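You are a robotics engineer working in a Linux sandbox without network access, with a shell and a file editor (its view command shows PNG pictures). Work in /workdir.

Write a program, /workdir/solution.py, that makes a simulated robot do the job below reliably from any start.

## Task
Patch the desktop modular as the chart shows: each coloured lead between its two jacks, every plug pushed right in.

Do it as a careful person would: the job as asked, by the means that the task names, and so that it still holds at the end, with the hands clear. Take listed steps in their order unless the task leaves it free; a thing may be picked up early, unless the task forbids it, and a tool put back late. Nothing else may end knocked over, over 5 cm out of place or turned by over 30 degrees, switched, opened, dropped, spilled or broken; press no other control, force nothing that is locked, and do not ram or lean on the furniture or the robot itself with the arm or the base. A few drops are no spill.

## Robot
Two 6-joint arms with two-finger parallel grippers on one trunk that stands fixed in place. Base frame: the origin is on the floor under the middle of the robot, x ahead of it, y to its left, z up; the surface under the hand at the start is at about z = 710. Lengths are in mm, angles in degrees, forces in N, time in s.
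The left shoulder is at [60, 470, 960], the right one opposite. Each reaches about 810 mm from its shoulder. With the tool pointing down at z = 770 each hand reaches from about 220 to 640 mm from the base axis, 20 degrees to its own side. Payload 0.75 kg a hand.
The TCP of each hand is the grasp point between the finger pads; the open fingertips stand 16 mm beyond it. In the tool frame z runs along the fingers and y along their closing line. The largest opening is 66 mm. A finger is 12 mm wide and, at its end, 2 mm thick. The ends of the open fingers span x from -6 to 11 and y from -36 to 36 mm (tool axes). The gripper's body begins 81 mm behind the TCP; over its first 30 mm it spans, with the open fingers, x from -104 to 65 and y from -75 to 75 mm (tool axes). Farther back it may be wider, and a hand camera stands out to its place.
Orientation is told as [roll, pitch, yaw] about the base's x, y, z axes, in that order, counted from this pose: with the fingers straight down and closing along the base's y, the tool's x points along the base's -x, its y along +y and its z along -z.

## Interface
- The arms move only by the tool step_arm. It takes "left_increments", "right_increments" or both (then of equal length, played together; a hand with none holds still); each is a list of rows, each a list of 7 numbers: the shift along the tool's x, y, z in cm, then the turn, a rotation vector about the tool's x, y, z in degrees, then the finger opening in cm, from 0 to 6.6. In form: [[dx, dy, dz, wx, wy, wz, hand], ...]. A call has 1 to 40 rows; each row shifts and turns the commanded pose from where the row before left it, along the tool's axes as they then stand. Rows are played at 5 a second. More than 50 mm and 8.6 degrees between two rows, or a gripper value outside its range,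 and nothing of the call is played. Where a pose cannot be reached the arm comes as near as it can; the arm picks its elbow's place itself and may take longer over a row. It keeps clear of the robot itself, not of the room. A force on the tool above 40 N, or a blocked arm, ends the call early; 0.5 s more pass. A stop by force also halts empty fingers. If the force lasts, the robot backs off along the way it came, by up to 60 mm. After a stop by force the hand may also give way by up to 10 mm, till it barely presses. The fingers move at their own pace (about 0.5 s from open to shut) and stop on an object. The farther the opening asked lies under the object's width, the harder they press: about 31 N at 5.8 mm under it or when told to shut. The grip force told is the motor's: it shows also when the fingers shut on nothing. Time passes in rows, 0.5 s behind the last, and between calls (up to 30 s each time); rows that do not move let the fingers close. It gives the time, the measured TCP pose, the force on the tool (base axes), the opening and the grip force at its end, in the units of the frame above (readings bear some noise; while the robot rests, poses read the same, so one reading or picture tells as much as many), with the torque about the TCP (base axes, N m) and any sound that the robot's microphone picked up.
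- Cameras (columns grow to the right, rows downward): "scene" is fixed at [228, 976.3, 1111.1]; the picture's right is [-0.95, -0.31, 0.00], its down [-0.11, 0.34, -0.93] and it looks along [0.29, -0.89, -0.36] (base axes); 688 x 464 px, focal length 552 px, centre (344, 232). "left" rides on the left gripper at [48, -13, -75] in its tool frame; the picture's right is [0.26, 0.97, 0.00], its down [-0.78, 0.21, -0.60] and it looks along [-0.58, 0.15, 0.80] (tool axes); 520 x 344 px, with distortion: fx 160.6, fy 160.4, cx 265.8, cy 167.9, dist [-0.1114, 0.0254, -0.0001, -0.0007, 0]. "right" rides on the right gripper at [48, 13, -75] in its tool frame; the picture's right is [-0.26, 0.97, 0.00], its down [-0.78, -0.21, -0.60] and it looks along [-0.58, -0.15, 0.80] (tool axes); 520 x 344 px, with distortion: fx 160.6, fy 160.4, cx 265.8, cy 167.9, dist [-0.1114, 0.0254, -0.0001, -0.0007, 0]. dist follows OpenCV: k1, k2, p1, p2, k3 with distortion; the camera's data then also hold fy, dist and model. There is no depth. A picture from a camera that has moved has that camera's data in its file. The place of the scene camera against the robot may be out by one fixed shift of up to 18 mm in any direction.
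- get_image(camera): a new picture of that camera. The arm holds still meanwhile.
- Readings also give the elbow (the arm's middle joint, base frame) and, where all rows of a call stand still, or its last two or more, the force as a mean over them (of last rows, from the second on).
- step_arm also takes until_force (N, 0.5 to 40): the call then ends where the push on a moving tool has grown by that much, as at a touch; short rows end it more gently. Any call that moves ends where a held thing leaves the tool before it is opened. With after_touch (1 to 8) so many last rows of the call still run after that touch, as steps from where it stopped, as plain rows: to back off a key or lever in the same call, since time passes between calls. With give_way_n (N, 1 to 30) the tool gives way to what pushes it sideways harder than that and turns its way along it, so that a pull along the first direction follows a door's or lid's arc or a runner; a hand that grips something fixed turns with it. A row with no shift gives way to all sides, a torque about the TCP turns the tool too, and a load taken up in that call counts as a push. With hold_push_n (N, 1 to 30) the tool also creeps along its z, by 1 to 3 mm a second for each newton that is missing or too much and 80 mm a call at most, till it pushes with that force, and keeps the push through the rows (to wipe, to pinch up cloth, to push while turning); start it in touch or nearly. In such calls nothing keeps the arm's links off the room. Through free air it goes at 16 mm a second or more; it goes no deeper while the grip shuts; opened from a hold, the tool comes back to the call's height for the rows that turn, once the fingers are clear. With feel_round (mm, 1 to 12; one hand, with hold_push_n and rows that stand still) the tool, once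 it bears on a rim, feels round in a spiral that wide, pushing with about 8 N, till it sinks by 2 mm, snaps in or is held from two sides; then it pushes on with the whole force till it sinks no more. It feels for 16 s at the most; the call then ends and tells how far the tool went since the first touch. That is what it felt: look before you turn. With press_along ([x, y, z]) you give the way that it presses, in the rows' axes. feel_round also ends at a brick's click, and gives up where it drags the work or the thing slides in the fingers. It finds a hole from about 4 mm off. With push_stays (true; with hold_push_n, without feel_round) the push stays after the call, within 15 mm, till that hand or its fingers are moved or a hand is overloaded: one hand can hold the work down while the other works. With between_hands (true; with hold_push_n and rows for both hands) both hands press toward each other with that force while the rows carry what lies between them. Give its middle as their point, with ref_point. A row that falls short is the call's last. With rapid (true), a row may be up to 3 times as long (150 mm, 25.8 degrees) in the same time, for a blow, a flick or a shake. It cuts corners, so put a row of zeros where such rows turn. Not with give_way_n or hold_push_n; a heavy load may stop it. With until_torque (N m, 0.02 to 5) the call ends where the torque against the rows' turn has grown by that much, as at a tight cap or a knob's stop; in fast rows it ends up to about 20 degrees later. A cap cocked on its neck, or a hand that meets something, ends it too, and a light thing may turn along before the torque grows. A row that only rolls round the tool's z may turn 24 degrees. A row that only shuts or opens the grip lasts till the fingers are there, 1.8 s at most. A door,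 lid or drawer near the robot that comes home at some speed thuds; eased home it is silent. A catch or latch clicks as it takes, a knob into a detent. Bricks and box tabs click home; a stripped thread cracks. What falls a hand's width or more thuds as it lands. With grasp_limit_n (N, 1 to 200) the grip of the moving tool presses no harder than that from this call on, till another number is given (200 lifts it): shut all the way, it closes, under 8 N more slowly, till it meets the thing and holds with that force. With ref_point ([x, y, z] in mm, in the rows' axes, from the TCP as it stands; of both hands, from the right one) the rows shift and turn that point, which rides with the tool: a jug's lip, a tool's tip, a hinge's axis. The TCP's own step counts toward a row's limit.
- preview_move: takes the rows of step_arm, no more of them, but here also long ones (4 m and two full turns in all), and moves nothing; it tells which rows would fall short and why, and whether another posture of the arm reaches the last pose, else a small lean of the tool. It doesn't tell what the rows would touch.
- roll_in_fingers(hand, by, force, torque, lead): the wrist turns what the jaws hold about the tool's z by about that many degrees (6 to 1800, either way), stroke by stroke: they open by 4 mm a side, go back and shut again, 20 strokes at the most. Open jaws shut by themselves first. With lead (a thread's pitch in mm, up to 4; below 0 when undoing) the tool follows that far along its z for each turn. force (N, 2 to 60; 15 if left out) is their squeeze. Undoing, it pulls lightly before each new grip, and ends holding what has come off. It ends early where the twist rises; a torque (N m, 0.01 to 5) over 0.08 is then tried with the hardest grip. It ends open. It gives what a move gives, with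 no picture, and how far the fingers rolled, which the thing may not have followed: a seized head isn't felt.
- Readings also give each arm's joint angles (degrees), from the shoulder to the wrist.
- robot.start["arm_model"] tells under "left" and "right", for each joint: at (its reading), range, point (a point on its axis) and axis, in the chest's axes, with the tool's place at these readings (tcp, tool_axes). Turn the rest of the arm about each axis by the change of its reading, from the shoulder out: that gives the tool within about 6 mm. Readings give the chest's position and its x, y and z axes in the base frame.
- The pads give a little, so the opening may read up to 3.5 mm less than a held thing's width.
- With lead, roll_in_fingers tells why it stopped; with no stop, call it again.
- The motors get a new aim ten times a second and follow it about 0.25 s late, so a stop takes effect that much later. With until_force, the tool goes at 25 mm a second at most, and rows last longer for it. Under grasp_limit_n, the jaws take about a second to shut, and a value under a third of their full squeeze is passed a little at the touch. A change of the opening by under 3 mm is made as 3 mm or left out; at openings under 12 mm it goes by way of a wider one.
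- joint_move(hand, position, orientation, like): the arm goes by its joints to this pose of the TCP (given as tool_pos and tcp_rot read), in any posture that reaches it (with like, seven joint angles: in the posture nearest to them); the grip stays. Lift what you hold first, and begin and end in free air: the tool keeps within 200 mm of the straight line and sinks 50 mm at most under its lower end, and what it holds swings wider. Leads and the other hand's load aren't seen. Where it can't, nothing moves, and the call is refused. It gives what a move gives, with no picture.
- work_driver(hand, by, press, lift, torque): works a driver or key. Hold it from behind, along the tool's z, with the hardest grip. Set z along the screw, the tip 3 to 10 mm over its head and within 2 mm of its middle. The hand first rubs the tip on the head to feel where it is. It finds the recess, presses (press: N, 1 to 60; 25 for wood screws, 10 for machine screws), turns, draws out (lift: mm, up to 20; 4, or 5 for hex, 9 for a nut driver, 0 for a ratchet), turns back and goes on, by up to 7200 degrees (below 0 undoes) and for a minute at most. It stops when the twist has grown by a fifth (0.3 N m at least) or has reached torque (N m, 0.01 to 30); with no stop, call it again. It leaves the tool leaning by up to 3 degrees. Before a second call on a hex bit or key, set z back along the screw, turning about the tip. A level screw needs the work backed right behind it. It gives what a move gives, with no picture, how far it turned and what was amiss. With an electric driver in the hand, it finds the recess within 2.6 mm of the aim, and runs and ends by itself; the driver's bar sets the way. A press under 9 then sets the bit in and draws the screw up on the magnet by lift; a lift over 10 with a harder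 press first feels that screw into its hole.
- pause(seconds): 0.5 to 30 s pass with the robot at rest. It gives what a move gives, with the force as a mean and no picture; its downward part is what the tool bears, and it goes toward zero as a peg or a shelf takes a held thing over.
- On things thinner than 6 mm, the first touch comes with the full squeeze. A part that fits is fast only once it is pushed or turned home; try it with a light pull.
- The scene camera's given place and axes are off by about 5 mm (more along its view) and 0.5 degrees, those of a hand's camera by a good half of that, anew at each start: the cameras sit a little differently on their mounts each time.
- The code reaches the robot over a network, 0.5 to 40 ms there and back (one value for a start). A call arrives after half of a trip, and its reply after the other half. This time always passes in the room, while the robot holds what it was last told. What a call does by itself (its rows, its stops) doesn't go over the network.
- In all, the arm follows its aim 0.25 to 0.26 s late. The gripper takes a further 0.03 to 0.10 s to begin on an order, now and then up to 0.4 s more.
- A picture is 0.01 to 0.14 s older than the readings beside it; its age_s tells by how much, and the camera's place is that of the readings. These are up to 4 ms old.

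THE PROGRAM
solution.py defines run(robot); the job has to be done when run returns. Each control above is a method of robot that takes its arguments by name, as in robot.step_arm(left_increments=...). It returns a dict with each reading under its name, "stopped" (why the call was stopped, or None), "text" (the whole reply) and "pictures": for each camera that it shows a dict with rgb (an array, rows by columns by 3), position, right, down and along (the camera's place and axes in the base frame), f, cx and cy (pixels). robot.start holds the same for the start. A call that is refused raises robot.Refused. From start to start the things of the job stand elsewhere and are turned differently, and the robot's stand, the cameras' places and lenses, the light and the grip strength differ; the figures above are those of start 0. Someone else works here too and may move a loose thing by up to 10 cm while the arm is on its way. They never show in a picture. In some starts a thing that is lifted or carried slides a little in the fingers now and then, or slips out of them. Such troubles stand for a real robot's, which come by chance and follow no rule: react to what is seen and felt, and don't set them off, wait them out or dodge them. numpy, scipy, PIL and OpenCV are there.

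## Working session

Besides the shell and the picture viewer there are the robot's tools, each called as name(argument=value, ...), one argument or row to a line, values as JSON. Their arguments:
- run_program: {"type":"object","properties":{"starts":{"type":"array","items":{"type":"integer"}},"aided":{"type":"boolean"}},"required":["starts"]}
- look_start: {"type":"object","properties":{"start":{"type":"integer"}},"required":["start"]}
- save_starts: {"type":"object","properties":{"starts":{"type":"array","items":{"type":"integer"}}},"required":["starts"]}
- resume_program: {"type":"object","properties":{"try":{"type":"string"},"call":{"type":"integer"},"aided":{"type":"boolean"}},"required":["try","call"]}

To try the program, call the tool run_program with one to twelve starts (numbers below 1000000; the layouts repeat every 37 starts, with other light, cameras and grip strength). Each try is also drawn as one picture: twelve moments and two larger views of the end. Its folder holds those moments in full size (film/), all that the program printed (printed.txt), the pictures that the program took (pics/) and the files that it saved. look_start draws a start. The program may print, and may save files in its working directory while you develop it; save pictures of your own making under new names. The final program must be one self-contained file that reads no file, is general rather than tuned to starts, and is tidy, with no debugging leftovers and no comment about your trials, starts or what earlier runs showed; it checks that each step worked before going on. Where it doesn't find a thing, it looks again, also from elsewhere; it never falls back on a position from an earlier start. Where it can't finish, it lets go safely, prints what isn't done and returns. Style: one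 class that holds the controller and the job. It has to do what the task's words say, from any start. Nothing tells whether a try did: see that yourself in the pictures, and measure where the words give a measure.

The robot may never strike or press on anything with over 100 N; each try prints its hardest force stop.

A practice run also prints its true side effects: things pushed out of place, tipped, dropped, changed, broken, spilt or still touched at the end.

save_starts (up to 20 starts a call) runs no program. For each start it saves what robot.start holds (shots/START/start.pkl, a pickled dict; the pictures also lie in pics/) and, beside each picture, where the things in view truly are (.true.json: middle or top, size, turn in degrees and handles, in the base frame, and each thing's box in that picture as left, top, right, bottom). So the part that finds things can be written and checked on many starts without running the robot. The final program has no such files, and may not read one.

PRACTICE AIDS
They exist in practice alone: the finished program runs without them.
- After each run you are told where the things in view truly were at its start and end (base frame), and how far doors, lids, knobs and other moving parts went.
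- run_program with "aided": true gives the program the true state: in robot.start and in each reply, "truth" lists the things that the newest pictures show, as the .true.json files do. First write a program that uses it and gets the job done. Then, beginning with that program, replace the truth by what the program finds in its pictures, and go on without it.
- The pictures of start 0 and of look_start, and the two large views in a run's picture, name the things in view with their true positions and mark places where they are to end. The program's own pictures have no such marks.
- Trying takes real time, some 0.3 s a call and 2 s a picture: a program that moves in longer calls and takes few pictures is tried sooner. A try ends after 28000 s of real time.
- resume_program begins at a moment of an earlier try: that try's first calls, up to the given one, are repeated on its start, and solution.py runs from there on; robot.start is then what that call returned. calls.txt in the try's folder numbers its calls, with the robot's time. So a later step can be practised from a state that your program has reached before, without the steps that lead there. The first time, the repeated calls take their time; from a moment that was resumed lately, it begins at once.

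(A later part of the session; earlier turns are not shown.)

```bash
cd /workdir && ls && wc -l src/*.py
```

```text
base.py
cal_006_start10.pkl
cal_006_start47.pkl
cam.py
common.py
dev10.py
dev_all.py
dev_cfg.py
dev_h1.py
dev_many.py
dev_push.py
dev_state.py
dev_survey.py
dev_wrap.py
dev_x.py
dl.py
ed.py
exp1.py
exp2.py
exp3.py
exp4.py
exp5.py
exp6.py
hole.pkl
job.py
kin.py
kin_.py
lg.py
lg.sh
lg2.sh
lg3.py
mk.sh
mkres.py
montage.py
pics
pnp.pkl
rings.py
runs
shots
solution.py
src
src_ctx3
src_ctx4
src_ctx5
src_ctx6
src_ctx7
start0
t_cab.py
t_cal.py
t_cal2.py
t_cal3.py
t_calls.py
t_chart.py
t_col.py
t_cross.py
t_cue.py
t_det.py
t_dim.py
t_fric.py
t_fric2.py
t_fric3.py
t_fric4.py
t_fric5.py
t_fric6.py
t_h2.py
t_hold.py
t_hold2.py
t_hole.py
t_hov.py
t_k.py
t_k2.py
t_k3.py
t_k4.py
t_lag.py
t_lev.py
t_many.py
t_model.py
t_or.py
t_plan.py
t_pnp.py
t_pnp2.py
t_push.py
t_recal.py
t_reg.py
t_reg2.py
t_rep.py
t_roll.py
t_stiff.py
t_tau.py
t_tr.py
t_v.py
t_w.py
t_worst.py
v
v.png
   312 src/10_head.py
   172 src/20_vision.py
   539 src/30_class.py
   201 src/40_plugs.py
   249 src/50_plan.py
   491 src/60_job.py
  1964 total
```

```bash
cd /workdir && cat src/10_head.py src/50_plan.py
```

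```text
"""Patch a desktop modular as its chart shows, with two arms and their hand cameras.

Lengths are in mm, angles in degrees, forces in N, all in the robot's base frame.
A pose is a pair (position, matrix whose columns are the axes).
A jack is a pair (column from the left, row from the back).
"""
import collections
import functools
import itertools
import warnings
from types import SimpleNamespace

import cv2
import numpy as np
from scipy import ndimage
from scipy.optimize import least_squares
from scipy.spatial.transform import Rotation

HANDS = ("left", "right")
SIDE = {"left": 1, "right": -1}
OTHER = {"left": "right", "right": "left"}
UP = np.array([0.0, 0.0, 1.0])

# The arms. The left one is the mirror image of the right one.
SHOULDER = np.array([60.0, -470.0, 960.0])
UPPER_ARM = np.array([59.55, 0.0, 300.0])
FOREARM, HAND_LENGTH = 300.0, 199.7
JOINT_RANGE = np.array([[-175, 175], [-104, 70], [2, 178], [-175, 175], [-105, 126], [-175, 175]], float)
MIRROR = np.diag([1.0, -1.0, 1.0])
FLANGE = np.array([[0.0, 0.0, 1.0], [0.0, 1.0, 0.0], [-1.0, 0.0, 0.0]])
TOOL_DOWN = np.diag([-1.0, 1.0, -1.0])
WIDE_OPEN = 66.0
# How far a motor's aim has to lead its joint to bear the weight, and how much more to overcome friction.
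WEIGHT_LAG = np.array([0.0, -1.15, -0.4, 0.0, 0.0, 0.0])
FRICTION_LAG = np.array([0.15, 0.88, 0.38, 0.24, 0.26, 0.15])
# The motors act like springs, in N m for each degree that a joint lags.
STIFFNESS = np.array([1.0, 4.8, 4.2, 1.3, 1.9, 1.0])
# Likely size of an arm's errors: six joint offsets, then the shift and the turn of its camera.
ERROR_SIZE = np.array([1.2, 1.0, 1.0, 2.5, 2.0, 2.5, 3, 3, 4, 0.3, 0.3, 0.3])

# The modular, in its own frame: the origin lies on the panel amid the jacks.
JACKS = [(column, row) for column in range(6) for row in range(3)]
JACK_PLACES = np.array([[(1 - row) * 42.0, (2.5 - column) * 62.0, 0.0] for column, row in JACKS])
KNOB_PLACES = np.array([[90.0, (2.5 - column) * 62.0, 0.0] for column in range(6)])
BEFORE_JACKS = KNOB_PLACES * [0, 1, 1] - [84, 0, 0]
CASE_LOW, CASE_HIGH = np.array([-72.0, -202.0, -60.0]), np.array([127.0, 202.0, 3.0])
PANEL_LOW, PANEL_HIGH = np.array([-70.0, -187.0]), np.array([124.0, 187.0])
CASE_HEIGHT = 34.0
DESK_Z = 710.0
STAND_LOW, STAND_HIGH = np.array([-400.0, -750.0, 0.0]), np.array([200.0, 750.0, 835.0])
DESK_LOW, DESK_HIGH = np.array([270.0, -700.0]), np.array([810.0, 700.0])


def turn(vector):
    """Matrix of a rotation vector."""
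    return cv2.Rodrigues(np.radians(np.asarray(vector, float)))[0]


def turn_vector(matrix):
    return Rotation.from_matrix(matrix).as_rotvec(degrees=True)


def about_x(angle):
    return turn([angle, 0, 0])


def about_y(angle):
    return turn([0, angle, 0])


def about_z(angle):
    return turn([0, 0, angle])


def unit(vector):
    vector = np.asarray(vector, float)
    return vector / np.maximum(np.linalg.norm(vector, axis=-1, keepdims=True), 1e-9)


def length(vector):
    return np.linalg.norm(vector, axis=-1)


def heading(vector):
    return np.degrees(np.arctan2(vector[1], vector[0]))


def wrap(angle):
    return (angle + 180) % 360 - 180


def swing(start, end):
    """The smallest rotation that takes one direction to another."""
    axis = np.cross(unit(start), unit(end))
    return turn(unit(axis) * np.degrees(np.arctan2(length(axis), unit(start) @ unit(end))))


def arm_frames(hand, joints):
    """Elbow, wrist, TCP and tool axes at six joint angles."""
    axes = about_z(joints[0]) @ about_y(joints[1])
    elbow = SHOULDER + axes @ UPPER_ARM
    axes = axes @ about_y(joints[2] - 90)
    wrist = elbow + FOREARM * axes[:, 0]
    axes = axes @ about_x(joints[3]) @ about_y(joints[4]) @ about_x(joints[5]) @ FLANGE
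    tcp = wrist + HAND_LENGTH * axes[:, 2]
    if hand == "left":
        return MIRROR @ elbow, MIRROR @ wrist, MIRROR @ tcp, MIRROR @ axes @ MIRROR
    return elbow, wrist, tcp, axes


def forward(hand, joints):
    return arm_frames(hand, joints)[2:]


def inverse(hand, position, axes, spare_reach=6.0, spare_angle=5.0):
    """The postures that reach a pose, with something to spare."""
    if hand == "left":
        position, axes = MIRROR @ position, MIRROR @ axes @ MIRROR
    wrist = position - HAND_LENGTH * axes[:, 2] - SHOULDER
    span, upper = length(wrist), length(UPPER_ARM)
    if not 120 < span < upper + FOREARM - spare_reach:
        return []
    rise = np.degrees(np.arcsin(wrist[2] / span))
    at_shoulder = np.degrees(np.arccos((upper ** 2 + span ** 2 - FOREARM ** 2) / (2 * upper * span)))
    at_wrist = np.degrees(np.arccos((FOREARM ** 2 + span ** 2 - upper ** 2) / (2 * FOREARM * span)))
    waist = heading(wrist)
    shoulder = 90 - rise - at_shoulder - np.degrees(np.arctan2(UPPER_ARM[0], UPPER_ARM[2]))
    elbow = 90 - rise + at_wrist - shoulder
    rest = (about_z(waist) @ about_y(shoulder + elbow - 90)).T @ axes @ FLANGE.T
    bend = np.degrees(np.arccos(np.clip(rest[0, 0], -1, 1)))
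    first = np.degrees(np.arctan2(rest[1, 0], -rest[2, 0]))
    last = np.degrees(np.arctan2(rest[0, 1], rest[0, 2]))
    postures = [np.array([waist, shoulder, elbow, first, bend, last]),
                np.array([waist, shoulder, elbow, wrap(first + 180), -bend, wrap(last + 180)])]
    return [q for q in postures
            if np.all(q > JOINT_RANGE[:, 0] + spare_angle) and np.all(q < JOINT_RANGE[:, 1] - spare_angle)]


def posed(hand, joints, position, axes):
    """The posture with a pose, next to a posture that nearly has it."""
    joints = np.array(joints, float)

    def offset(pose, origin):
        return np.concatenate([pose[0] - origin[0], 170 * cv2.Rodrigues(pose[1] @ origin[1].T)[0][:, 0]])

    for _ in range(3):
        now = forward(hand, joints)
        slopes = 10 * np.column_stack([offset(forward(hand, joints + change), now) for change in 0.1 * np.eye(6)])
        joints += np.linalg.solve(slopes.T @ slopes + 0.05 * np.eye(6), slopes.T @ offset((position, axes), now))
    return joints


def tool_point(hand, joints, point):
    tcp, axes = forward(hand, joints)
    return tcp + axes @ point


def lead_per_newton(hand, joints, point):
    """How far each motor's aim has to lead for a point of the tool to push with 1 N along each base axis."""
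    slopes = [tool_point(hand, joints + change, point) - tool_point(hand, joints - change, point) for change in np.eye(6) / 2]
    return np.degrees(slopes) / 1000 / STIFFNESS[:, None]


def placed(hand, joints, position, point=(0, 0, 0), tolerance=1.0):
    """The posture with the same wrist angles that brings a point of the tool nearest to a position."""
    joints = np.array(joints, float)
    for _ in range(8):
        now = tool_point(hand, joints, point)
        if length(position - now) < tolerance:
            break
        slopes = np.column_stack([tool_point(hand, joints + change, point) - now for change in np.eye(6)[:3]])
        joints[:3] += np.clip(np.linalg.solve(slopes.T @ slopes + 0.1 * np.eye(3), slopes.T @ (position - now)), -15, 15)
        joints[:3] = np.clip(joints[:3], [-170, -95, 22], [170, 65, 170])
    return joints


def rows_needed(start, end, stride, twist):
    """How many rows of a length and an angle lie between two poses."""
    return max(length(end[0] - start[0]) / stride, length(turn_vector(start[1].T @ end[1])) / twist)


def paced(hand, way, stride):
    """Postures along a way, evenly spaced and at most a stride apart."""
    poses = [forward(hand, joints) for joints in way]
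    marks = np.cumsum([0] + [1e-6 + rows_needed(*pair, stride, 7) for pair in zip(poses, poses[1:])])
    stops = np.linspace(0, marks[-1], int(marks[-1]) + 2)
    return np.column_stack([np.interp(stops, marks, angles) for angles in np.transpose(way)])


def finger_section(opening, z):
    """Corners of the cut through one finger at a depth z along the tool."""
    back = np.clip((16 - z) / 64, 0, 1)
    xs = (-6 - 16 * back, 7 + 21 * back)
    ys = (opening / 2, opening / 2 + 2.5 + 22 * back)
    return np.array([[x, y, z] for x in xs for y in ys])


def block(xs, ys, zs):
    return np.array(list(itertools.product(xs, ys, zs)), float)


@functools.lru_cache
def finger_points(opening):
    corners = np.concatenate([finger_section(opening, z) for z in range(16, -70, -7)])
    one = np.concatenate([corners, corners * [0, 1, 1]])
    return np.concatenate([one, one @ MIRROR])


BODY_POINTS = np.concatenate([
    block((-28, 0, 27), np.arange(-50, 51, 10), (-68, -79, -90)),
    block((-17, 0, 17), (-75, -63, 63, 75), (-68, -79, -90)),
    block((-100, -88, -74, -60), (-21, -7, 7, 21), (-96,)),
    block((-104, -82, -60), (-21, -7, 7, 21), (-108, -120, -132)),
    block((45, 55, 65), (-24, -12, 0, 12, 24), (-74, -85, -95)),
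    block((-35, 0, 35), (-35, 0, 35), (-115, -140, -170, -200, -225))])


def box_distance(points, low, high):
    """Signed distance of points from a box."""
    out = np.maximum(low - points, points - high)
    return length(np.maximum(out, 0)) + np.minimum(out.max(-1), 0)


def post_distance(points, feet, radius, height):
    """Signed distance of points from the nearest of some upright posts."""
    offset = points[:, None] - feet
    out = np.stack([length(offset[..., :2]) - radius, offset[..., 2] - height], -1)
    return (length(np.maximum(out, 0)) + np.minimum(out.max(-1), 0)).min(1)


def camera_place(hand):
    return np.array([48.0, -13.0 * SIDE[hand], -74.5])


def project(view, points):
    """Pixels of points; those outside the camera's field land far off the picture."""
    local = (np.asarray(points, float) - view.position) @ view.axes
    depth = np.maximum(local[..., 2], 1e-3)
    x, y = np.clip(local[..., 0] / depth, -4, 4), np.clip(local[..., 1] / depth, -4, 4)
    r2 = x * x + y * y
    k1, k2, p1, p2, k3 = view.distortion
    radial = 1 + r2 * (k1 + r2 * (k2 + r2 * k3))
    u = x * radial + 2 * p1 * x * y + p2 * (r2 + 2 * x * x)
    v = y * radial + 2 * p2 * x * y + p1 * (r2 + 2 * y * y)
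    return np.stack([u, v], -1) * view.focal + view.centre


def rays(view, pixels):
    matrix = np.array([[view.focal[0], 0, view.centre[0]], [0, view.focal[1], view.centre[1]], [0, 0, 1]])
    flat = cv2.undistortPointsIter(np.asarray(pixels, float).reshape(-1, 1, 2), matrix, view.distortion,
                                   None, None, (3, 40, 1e-6)).reshape(-1, 2)
    return unit(np.column_stack([flat, np.ones(len(flat))]) @ view.axes.T)


def pick_up(image, pixels):
    """Values of an image at a list or table of pixels; zero off the picture."""
    table = pixels.astype(np.float32).reshape(-1, pixels.shape[-2], 2)
    values = cv2.remap(image, table, None, cv2.INTER_LINEAR)
    return values.reshape(pixels.shape[:-1] + image.shape[2:])


def level_grid(low, high, z, pitch=1.0):
    x, y = np.meshgrid(np.arange(low[0], high[0], pitch), np.arange(low[1], high[1], pitch), indexing="ij")
    return np.stack([x, y, np.full_like(x, z)], -1)


def shifted(image, down, right):
    return cv2.warpAffine(image, np.float32([[1, 0, -right], [0, 1, -down]]), image.shape[1::-1],
                          borderMode=cv2.BORDER_REPLICATE)


def find_rings(view, low, high, z):
    """Places of the bright jack rings that a picture shows in a level rectangle."""
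    grid = level_grid(low, high, z)
    pixels = project(view, grid)
    bright = cv2.GaussianBlur(np.log(pick_up(view.rgb, pixels).mean(-1) + 25), (0, 0), 0.8)
    contrast = np.sort([shifted(bright, 5.5 * c, 5.5 * s) - shifted(bright, 10.5 * c, 10.5 * s)
                        for c, s in ((np.cos(a), np.sin(a)) for a in np.arange(12) * np.pi / 6)], axis=0)
    mean = contrast.mean(0)
    free = ndimage.minimum_filter(pick_up(view.free, pixels), 21, mode="constant") > 0.99
    peaks = free & (mean == ndimage.maximum_filter(mean, 9)) & (contrast[:4].mean(0) > 0.22)
    places = []
    for i, j in zip(*np.nonzero(peaks)):
        offset = [0.5 * (a - c) / min(a - 2 * b + c, -1e-6) for a, b, c in (mean[i - 1:i + 2, j], mean[i, j - 1:j + 2])]
        places.append(grid[i, j] + [*offset, 0])
    return np.array(places).reshape(-1, 3)


def match_grid(expected, bare, seen, reach):
    """Pair expected points with seen ones, allowing for a shift within reach and a little skew.

    Nothing should be seen at the bare points. Gives the indices into both lists and the shift of the middle.
    """
    points = np.concatenate([expected, bare])
    wanted = np.arange(len(points)) < len(expected)
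    basis = np.column_stack([(points - expected.mean(0)) / 100, np.ones(len(points))])
    offsets = seen[None] - points[:, None]
    best, result = 0, ([], [], np.zeros(2))
    for anchor, index in zip(*np.nonzero(length(offsets[wanted]) <= reach)):
        field = np.tile(offsets[anchor, index], (len(points), 1))
        for radius, limit in ((80, 13), (140, 11), (400, 9), (400, 5)) if reach > 10 else ((400, 3),):
            misses = length(offsets - field[:, None])
            near = wanted & (misses.min(1) < limit) & (length(points - points[anchor]) < radius)
            normal = basis[near].T @ basis[near] + np.diag([0.05, 0.05, 1e-6])
            warp = np.linalg.solve(normal, basis[near].T @ offsets[near, misses.argmin(1)[near]])
            field = basis @ warp
        left = length(offsets - field[:, None]).min(1)
        score = (np.sum(1 - np.minimum(left[near] / 5, 1) ** 2) - np.sum(left[~wanted] < 10)
                 - length(warp[2]) / reach - np.sum(warp[:2] ** 2) / 400)
        if score > best:
            best, result = score, (np.nonzero(near)[0], misses.argmin(1)[near], warp[2])
    return result

    # ---- Choosing how to move a plug

    def rate_way(self, hand, axes, positions, opening, but=None, tips_touch=False):
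        """Rate a straight approach through some TCP positions: (merit, postures at its start), or None."""
        postures = [inverse(hand, position, axes, 10) for position in positions]
        if not all(postures):
            return None
        starts = []
        for way in ([min(found, key=lambda q: np.abs(q - start).sum()) for found in postures] for start in postures[0]):
            bend = np.abs(np.array(way)[:, 4]).min()
            if bend > 9 and np.abs(np.diff(way, axis=0)).max() < 45:
                starts.append(way[0])
        if not starts:
            return None
        local = np.concatenate([finger_points(opening), BODY_POINTS])
        spare = 9.0 * tips_touch * (local[:, 2:] > 0) * UP
        points = np.concatenate([local @ axes.T + position + spare for position in positions[-2:]])
        room = self.room_distance(points, but).min()
        if room < 2:
            return None
        cables = self.plug_distance(points, but, 30, 35)
        stretch = length(positions[-1] - HAND_LENGTH * axes[:, 2] - SHOULDER * [1, -SIDE[hand], 1])
        merit = (min(room, 12) / 12 + 0.6 * min(bend, 28) / 28 - np.clip((stretch - 500) / 90, 0, 1) ** 2
                 + 0.5 * np.tanh(np.minimum(cables, 0).mean() / 1.5))
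        return merit, starts

    def jack_approach(self, hand, jack, hold, opening=14.0):
        """The best way for a hand with a hold to come down on a jack, or None."""
        best, place = None, self.jack_place(jack)
        depth = HOME if self.wiring_colour(jack) else STANDING + 7
        for azimuth in range(60, 301, 10):
            axes = hold_axes(-UP, direction(azimuth, 0.0), hold.values[0])
            axes = swing(axes @ hold.axis, -UP) @ axes
            tcp = place - axes @ (hold.centre + PLUG_TIP * hold.axis)
            rating = self.rate_way(hand, axes, [tcp + rise * UP for rise in (60, 5, -depth - 4)], opening, jack)
            if rating:
                merit = (rating[0] - 0.1 * abs(azimuth - 180) / 90 - 0.4 * self.setbacks[hand, jack, azimuth // 30]
                         - 0.25 * self.setbacks[hand, jack])
                if best is None or merit > best.merit:
                    best = SimpleNamespace(merit=merit, axes=axes, postures=rating[1], mark=(hand, jack, azimuth // 30))
        return best

    def wiring_colour(self, jack):
        return next((colour for colour, jacks in self.wiring.items() if jack in jacks), None)

    @staticmethod
    def desk_way(plug, tilt, roll, aside):
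        """Hold, tool axes and TCP positions for taking a loose plug, with the hand rolled and shifted to one side of it."""
        hold = make_hold(tilt, False)
        outward = turn(roll * plug.axis) @ unit(UP - plug.axis * plug.axis[2])
        axes = hold_axes(plug.axis, outward, tilt)
        tcp = plug.centre - axes @ hold.centre + aside * unit(axes[:, 1] * [1, 1, 0])
        return hold, axes, [tcp + 55 * UP - 25 * plug.axis, tcp + 22 * UP, tcp]

    def desk_grasps(self, plug, tilts=(45, 40, 33, 25, 15)):
        """For each hand and tilt, the best way to take a loose plug."""
        for hand, tilt in itertools.product(HANDS, tilts):
            best = None
            for roll, aside in ((0, 0), (0, 3), (10, 0), (10, 3), (19, 1), (19, 4), (27, 5)):
                cost = (roll / 24) ** 2 + aside / 15 + ((45 - tilt) / 22) ** 2 / (1 + (45 - tilt) / 45)
                for side in (1, -1)[:1 + (roll + aside > 0)] if best is None or best.merit < 1.5 - cost else ():
                    hold, axes, positions = self.desk_way(plug, tilt, side * roll, side * aside)
                    rating = self.rate_way(hand, axes, positions, PLUG_OPENING, tips_touch=True)
                    mark = hand, plug.colour, tilt, side * roll
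                    merit = rating[0] - cost - 0.3 * self.setbacks[mark] if rating else None
                    if rating and (best is None or merit > best.merit):
                        best = SimpleNamespace(hand=hand, plug=plug, jack=None, hold=hold, lean=(side * roll, side * aside),
                                               mark=mark, postures=rating[1], merit=merit)
            if best:
                best.merit -= 0.4 * self.misses_at(plug)
                yield best

    def jack_grasps(self, jack):
        """For each hand and tilt, the best way to take a plug that stands in a jack."""
        for hand, tilt in itertools.product(HANDS, (54, 46, 36)):
            hold = make_hold(tilt, True)
            approach = self.jack_approach(hand, jack, hold, PLUG_OPENING)
            if approach:
                yield SimpleNamespace(hand=hand, plug=None, jack=jack, hold=hold, **vars(approach))

    def dragged(self, place, jack):
        """Where a loose plug ends up when the other end of its lead is taken to a jack."""
        offset = (place - self.jack_place(jack)) * [1, 1, 0]
        return place - unit(offset) * max(length(offset) - LEAD_DRAG, 0)

    def drag_risk(self, place, jack):
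        """From 0 to 1, how likely a loose plug is dragged to an awkward place when its lead goes to a jack."""
        if length((place - self.jack_place(jack))[:2]) < LEAD_DRAG - 30:
            return 0.0
        place = self.dragged(place, jack)
        beside_case = box_distance(self.to_panel(place)[:2], CASE_LOW[:2], CASE_HIGH[:2])
        return float(np.clip((120 - min(beside_case, self.chart_distance(place))) / 80, 0, 1))

    def crowding(self, place, colour):
        """How much the other leads' loose plugs are in the way at a place."""
        return sum(max(1 - length(place - other) / 90, 0)
                   for name, others in self.last_seen.items() if name != colour for other in others)

    def landing_place(self, hand, colour):
        """A free place on a hand's side of the modular for the hanging end of a lead."""
        def cost(place):
            return (2 * self.crowding(place, colour) + max(100 - self.chart_distance(place + [40, 0, 0]), 0) / 30
                    + abs(place[0] - 530) / 150 + abs(self.to_panel(place)[1]) / 100)

        places = [self.from_panel(np.array([x, y * SIDE[hand], BARREL_RADIUS - CASE_HEIGHT]))
                  for x in range(20, 221, 20) for y in (315, 340, 365)]
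        return min(places, key=cost)

    def tether(self, place, colour):
        """How far a place is from the jack in which a lead has a plug."""
        return max((length(place - self.jack_place(jack)) for jack in self.jacks_with(colour)), default=0)

    def resting_places(self, hand, colour):
        """Yield places beside the modular where the held plug can be laid and easily taken again, the best first."""
        hold, now = self.held[hand], self.pose(hand)[0]
        options = []
        for x, y, yaw in itertools.product(range(-20, 181, 40), (-340, -300, -265, 265, 300, 340), range(-60, 61, 20)):
            centre, axis = self.from_panel(np.array([x, y, BARREL_RADIUS - CASE_HEIGHT])), direction(yaw, 0.0)
            if (self.tether(centre + PLUG_BACK * axis, colour) < LEAD_SPAN and centre[0] > 400
                    and self.chart_distance(centre + PLUG_TIP * axis) > 35):
                cost = 3 * self.crowding(centre, colour) + length(centre - now) / 300 + abs(yaw) / 100 - abs(y) / 150
                options.append((cost + self.setbacks["laid", x, y], len(options), centre, axis, ("laid", x, y)))
        for _, _, centre, axis, mark in sorted(options):
            axes = hold_axes(axis, UP, hold.values[0])
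            axes = swing(axes @ hold.axis, axis) @ axes
            tcp = centre - axes @ hold.centre
            rating = self.rate_way(hand, axes, [tcp + rise * UP for rise in (60, 22, 0)], PLUG_OPENING, tips_touch=True)
            if rating and any(self.desk_grasps(SimpleNamespace(centre=centre, axis=axis, colour=colour), (40,))):
                self.setbacks[mark] += 1
                yield SimpleNamespace(centre=centre, axes=axes, postures=rating[1])

    def showing_postures(self, hand, colour):
        """Postures in which the held plug lies level and the hand's camera sees it against the bare desk, the nearest first."""
        hold, now = self.held[hand], self.pose(hand)[0]
        options = []
        for x, y, yaw in itertools.product((-30, 30, 90), range(-270, 271, 60), range(-75, 76, 25)):
            centre, axis = self.from_panel(np.array([x, y, 135.0])), direction(yaw, 0.0)
            axes = hold_axes(axis, UP, hold.values[0])
            tcp = centre - axes @ hold.centre
            sights = centre + np.outer((-15, 15, 50), axis) - (tcp + axes @ camera_place(hand))
            behind = tcp + axes @ camera_place(hand) + sights * (self.desk_z() - tcp[2] - axes[2] @ camera_place(hand)) / sights[:, 2:]
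            if (self.tether(centre, colour) < LEAD_SPAN and sights[:, 2].max() < 0 and self.chart_distance(behind).min() > 30
                    and box_distance(behind[:, :2], DESK_LOW, DESK_HIGH).max() < -20
                    and box_distance(self.to_panel(behind)[:, :2], CASE_LOW[:2], CASE_HIGH[:2]).min() > 45):
                options.append((length(tcp - now) + abs(yaw), len(options), tcp, axes))
        for _, _, tcp, axes in sorted(options):
            postures = [q for q in inverse(hand, tcp, axes, 10) if abs(q[4]) > 9 and self.clearance(hand, q) > 30]
            if postures:
                yield postures

    def span(self, jack, other):
        return length(self.jack_place(jack) - self.jack_place(other))

    def rate_jacks(self, colour):
        """The cost for each hand of a visit to each jack, and of all moves from each jack to each of a lead's own.

        A move without any trouble costs 1.
        """
        visits = collections.defaultdict(lambda: np.inf)
        for hand, jack in itertools.product(HANDS, JACKS):
            holds = [make_hold(tilt, True) for tilt in (46, 36) if self.standing.get(jack, colour) == colour]
            approach = next(filter(None, (self.jack_approach(hand, jack, hold, PLUG_OPENING) for hold in holds)), None)
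            if approach:
                visits[hand, jack] = FULL_MERIT - approach.merit
        routes = collections.defaultdict(lambda: np.inf)
        for target, other in itertools.permutations(self.wiring[colour]):
            routes[target, target] = 0.0
            stops = [jack for jack in JACKS if jack == target or jack not in self.standing and 0 < self.span(jack, other) < LEAD_SPAN]
            for hand in HANDS * 2:
                onward = 1 + min(visits[hand, stop] + routes[stop, target] for stop in stops)
                for jack in set(JACKS) - self.seated:
                    routes[jack, target] = min(routes[jack, target], visits[hand, jack] + onward)
        return visits, routes

    def cost_after(self, colour, jack, partner, visits, routes):
        """The cost of the moves that a lead still needs with one plug in a jack.

        Its partner is the jack in which the other plug stands, or the place where that lies.
        """
        costs = []
        for target, other in itertools.permutations(self.wiring[colour]):
            if isinstance(partner, tuple):
                span = self.span(jack, partner)
                rest = routes[partner, other] + (span / LEAD_SPAN) ** 2 / 4 if span < LEAD_SPAN else np.inf
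            else:
                hand = "left" if self.to_panel(partner)[1] > 0 else "right"
                rest = 1 + 2 * self.drag_risk(partner, jack) + min(visits[hand, stop] + routes[stop, other] for stop in JACKS
                                                                   if 0 < self.span(stop, jack) < LEAD_SPAN)
            costs.append(routes[jack, target] + rest + self.span(jack, target) / 2000)
        return min(costs)

    def best_move(self, colour, choices):
        """The cheapest move among some choices, or None.

        A choice has the grasps of one plug, its partner (None if the lead is to be hoisted) and a surcharge.
        """
        best, ratings = None, self.rate_jacks(colour)
        for grasps, partner, surcharge in choices:
            for hand in {grasp.hand for grasp in grasps}:
                end = self.landing_place(hand, colour) if partner is None else partner
                jacks = [jack for jack in JACKS if jack not in self.standing or partner is None and jack == grasps[0].jack]
                options = [(surcharge + self.cost_after(colour, jack, end, *ratings) + FULL_MERIT - grasp.merit, jack, grasp)
                           for jack in jacks for grasp in grasps if grasp.hand == hand]
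                for cost, jack, grasp in sorted(options, key=lambda option: option[0]):
                    approach = cost < (best.cost if best else np.inf) and self.jack_approach(hand, jack, grasp.hold)
                    if approach and (best is None or cost + FULL_MERIT - approach.merit < best.cost):
                        best = SimpleNamespace(grasp=grasp, jack=jack, hoist=partner is None,
                                               cost=cost + FULL_MERIT - approach.merit)
        return best

    def plan_move(self, colour):
        """The best next move for a lead: a grasp, the jack to take the plug to, and whether to hoist the lead on the way.

        No plug is pushed home while the other end is loose: by a plug that just stands, the lead can still be hoisted.
        """
        jacks = self.jacks_with(colour)
        if set(jacks) == set(self.wiring[colour]):
            moves = [SimpleNamespace(grasp=grasp, jack=jack, hoist=False, cost=self.setbacks["push", jack] - grasp.merit / 4)
                     for jack in jacks if jack not in self.seated for grasp in self.jack_grasps(jack)]
            return min(moves, key=lambda move: move.cost, default=None)
        if len(jacks) == 2:
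            return self.best_move(colour, [(list(self.jack_grasps(jack)), other, 0) for jack, other in itertools.permutations(jacks)
                                           if jack not in self.wiring[colour]])
        hoists = self.setbacks["hoist", colour]
        may_hoist = bool(jacks) and jacks[0] not in self.seated and hoists < 4
        plugs = self.find_plugs(colour, thorough=not may_hoist)
        grasps = [[grasp for grasp in self.desk_grasps(plug) if not may_hoist or grasp.merit > 0.35 - 0.4 * hoists] for plug in plugs]
        if jacks:
            choices = [(some, jacks[0], 0) for some in grasps]
        else:
            choices = [(some, None, HOIST_COST) for some in grasps]
            choices += [(grasps[k], plugs[1 - k].centre, FULL_MERIT - max(grasp.merit for grasp in grasps[1 - k]))
                        for k in range(2) if len(plugs) == 2 and grasps[1 - k]]
        move = self.best_move(colour, choices)
        if not move and not may_hoist:
            grasps = [grasp for plug in plugs for grasp in self.desk_grasps(plug, (33, 18, 3, -15, -30))]
            move = grasps and SimpleNamespace(grasp=max(grasps, key=lambda grasp: grasp.merit), jack=None, hoist=not jacks)
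        return move or self.best_move(colour, [(list(self.jack_grasps(jack)), None, 0) for jack in jacks])

    def spare_jacks(self, hand, colour, source):
        """Free jacks in which the held plug could stand, the one that it came from first."""
        merits = {}
        for jack in JACKS:
            if jack not in self.standing and self.tether(self.jack_place(jack), colour) < LEAD_SPAN:
                approach = self.jack_approach(hand, jack, self.held[hand])
                if approach:
                    merits[jack] = approach.merit + (jack == source) - length(self.jack_place(jack) - self.pose(hand)[0]) / 500
        return sorted(merits, key=merits.get, reverse=True)
```

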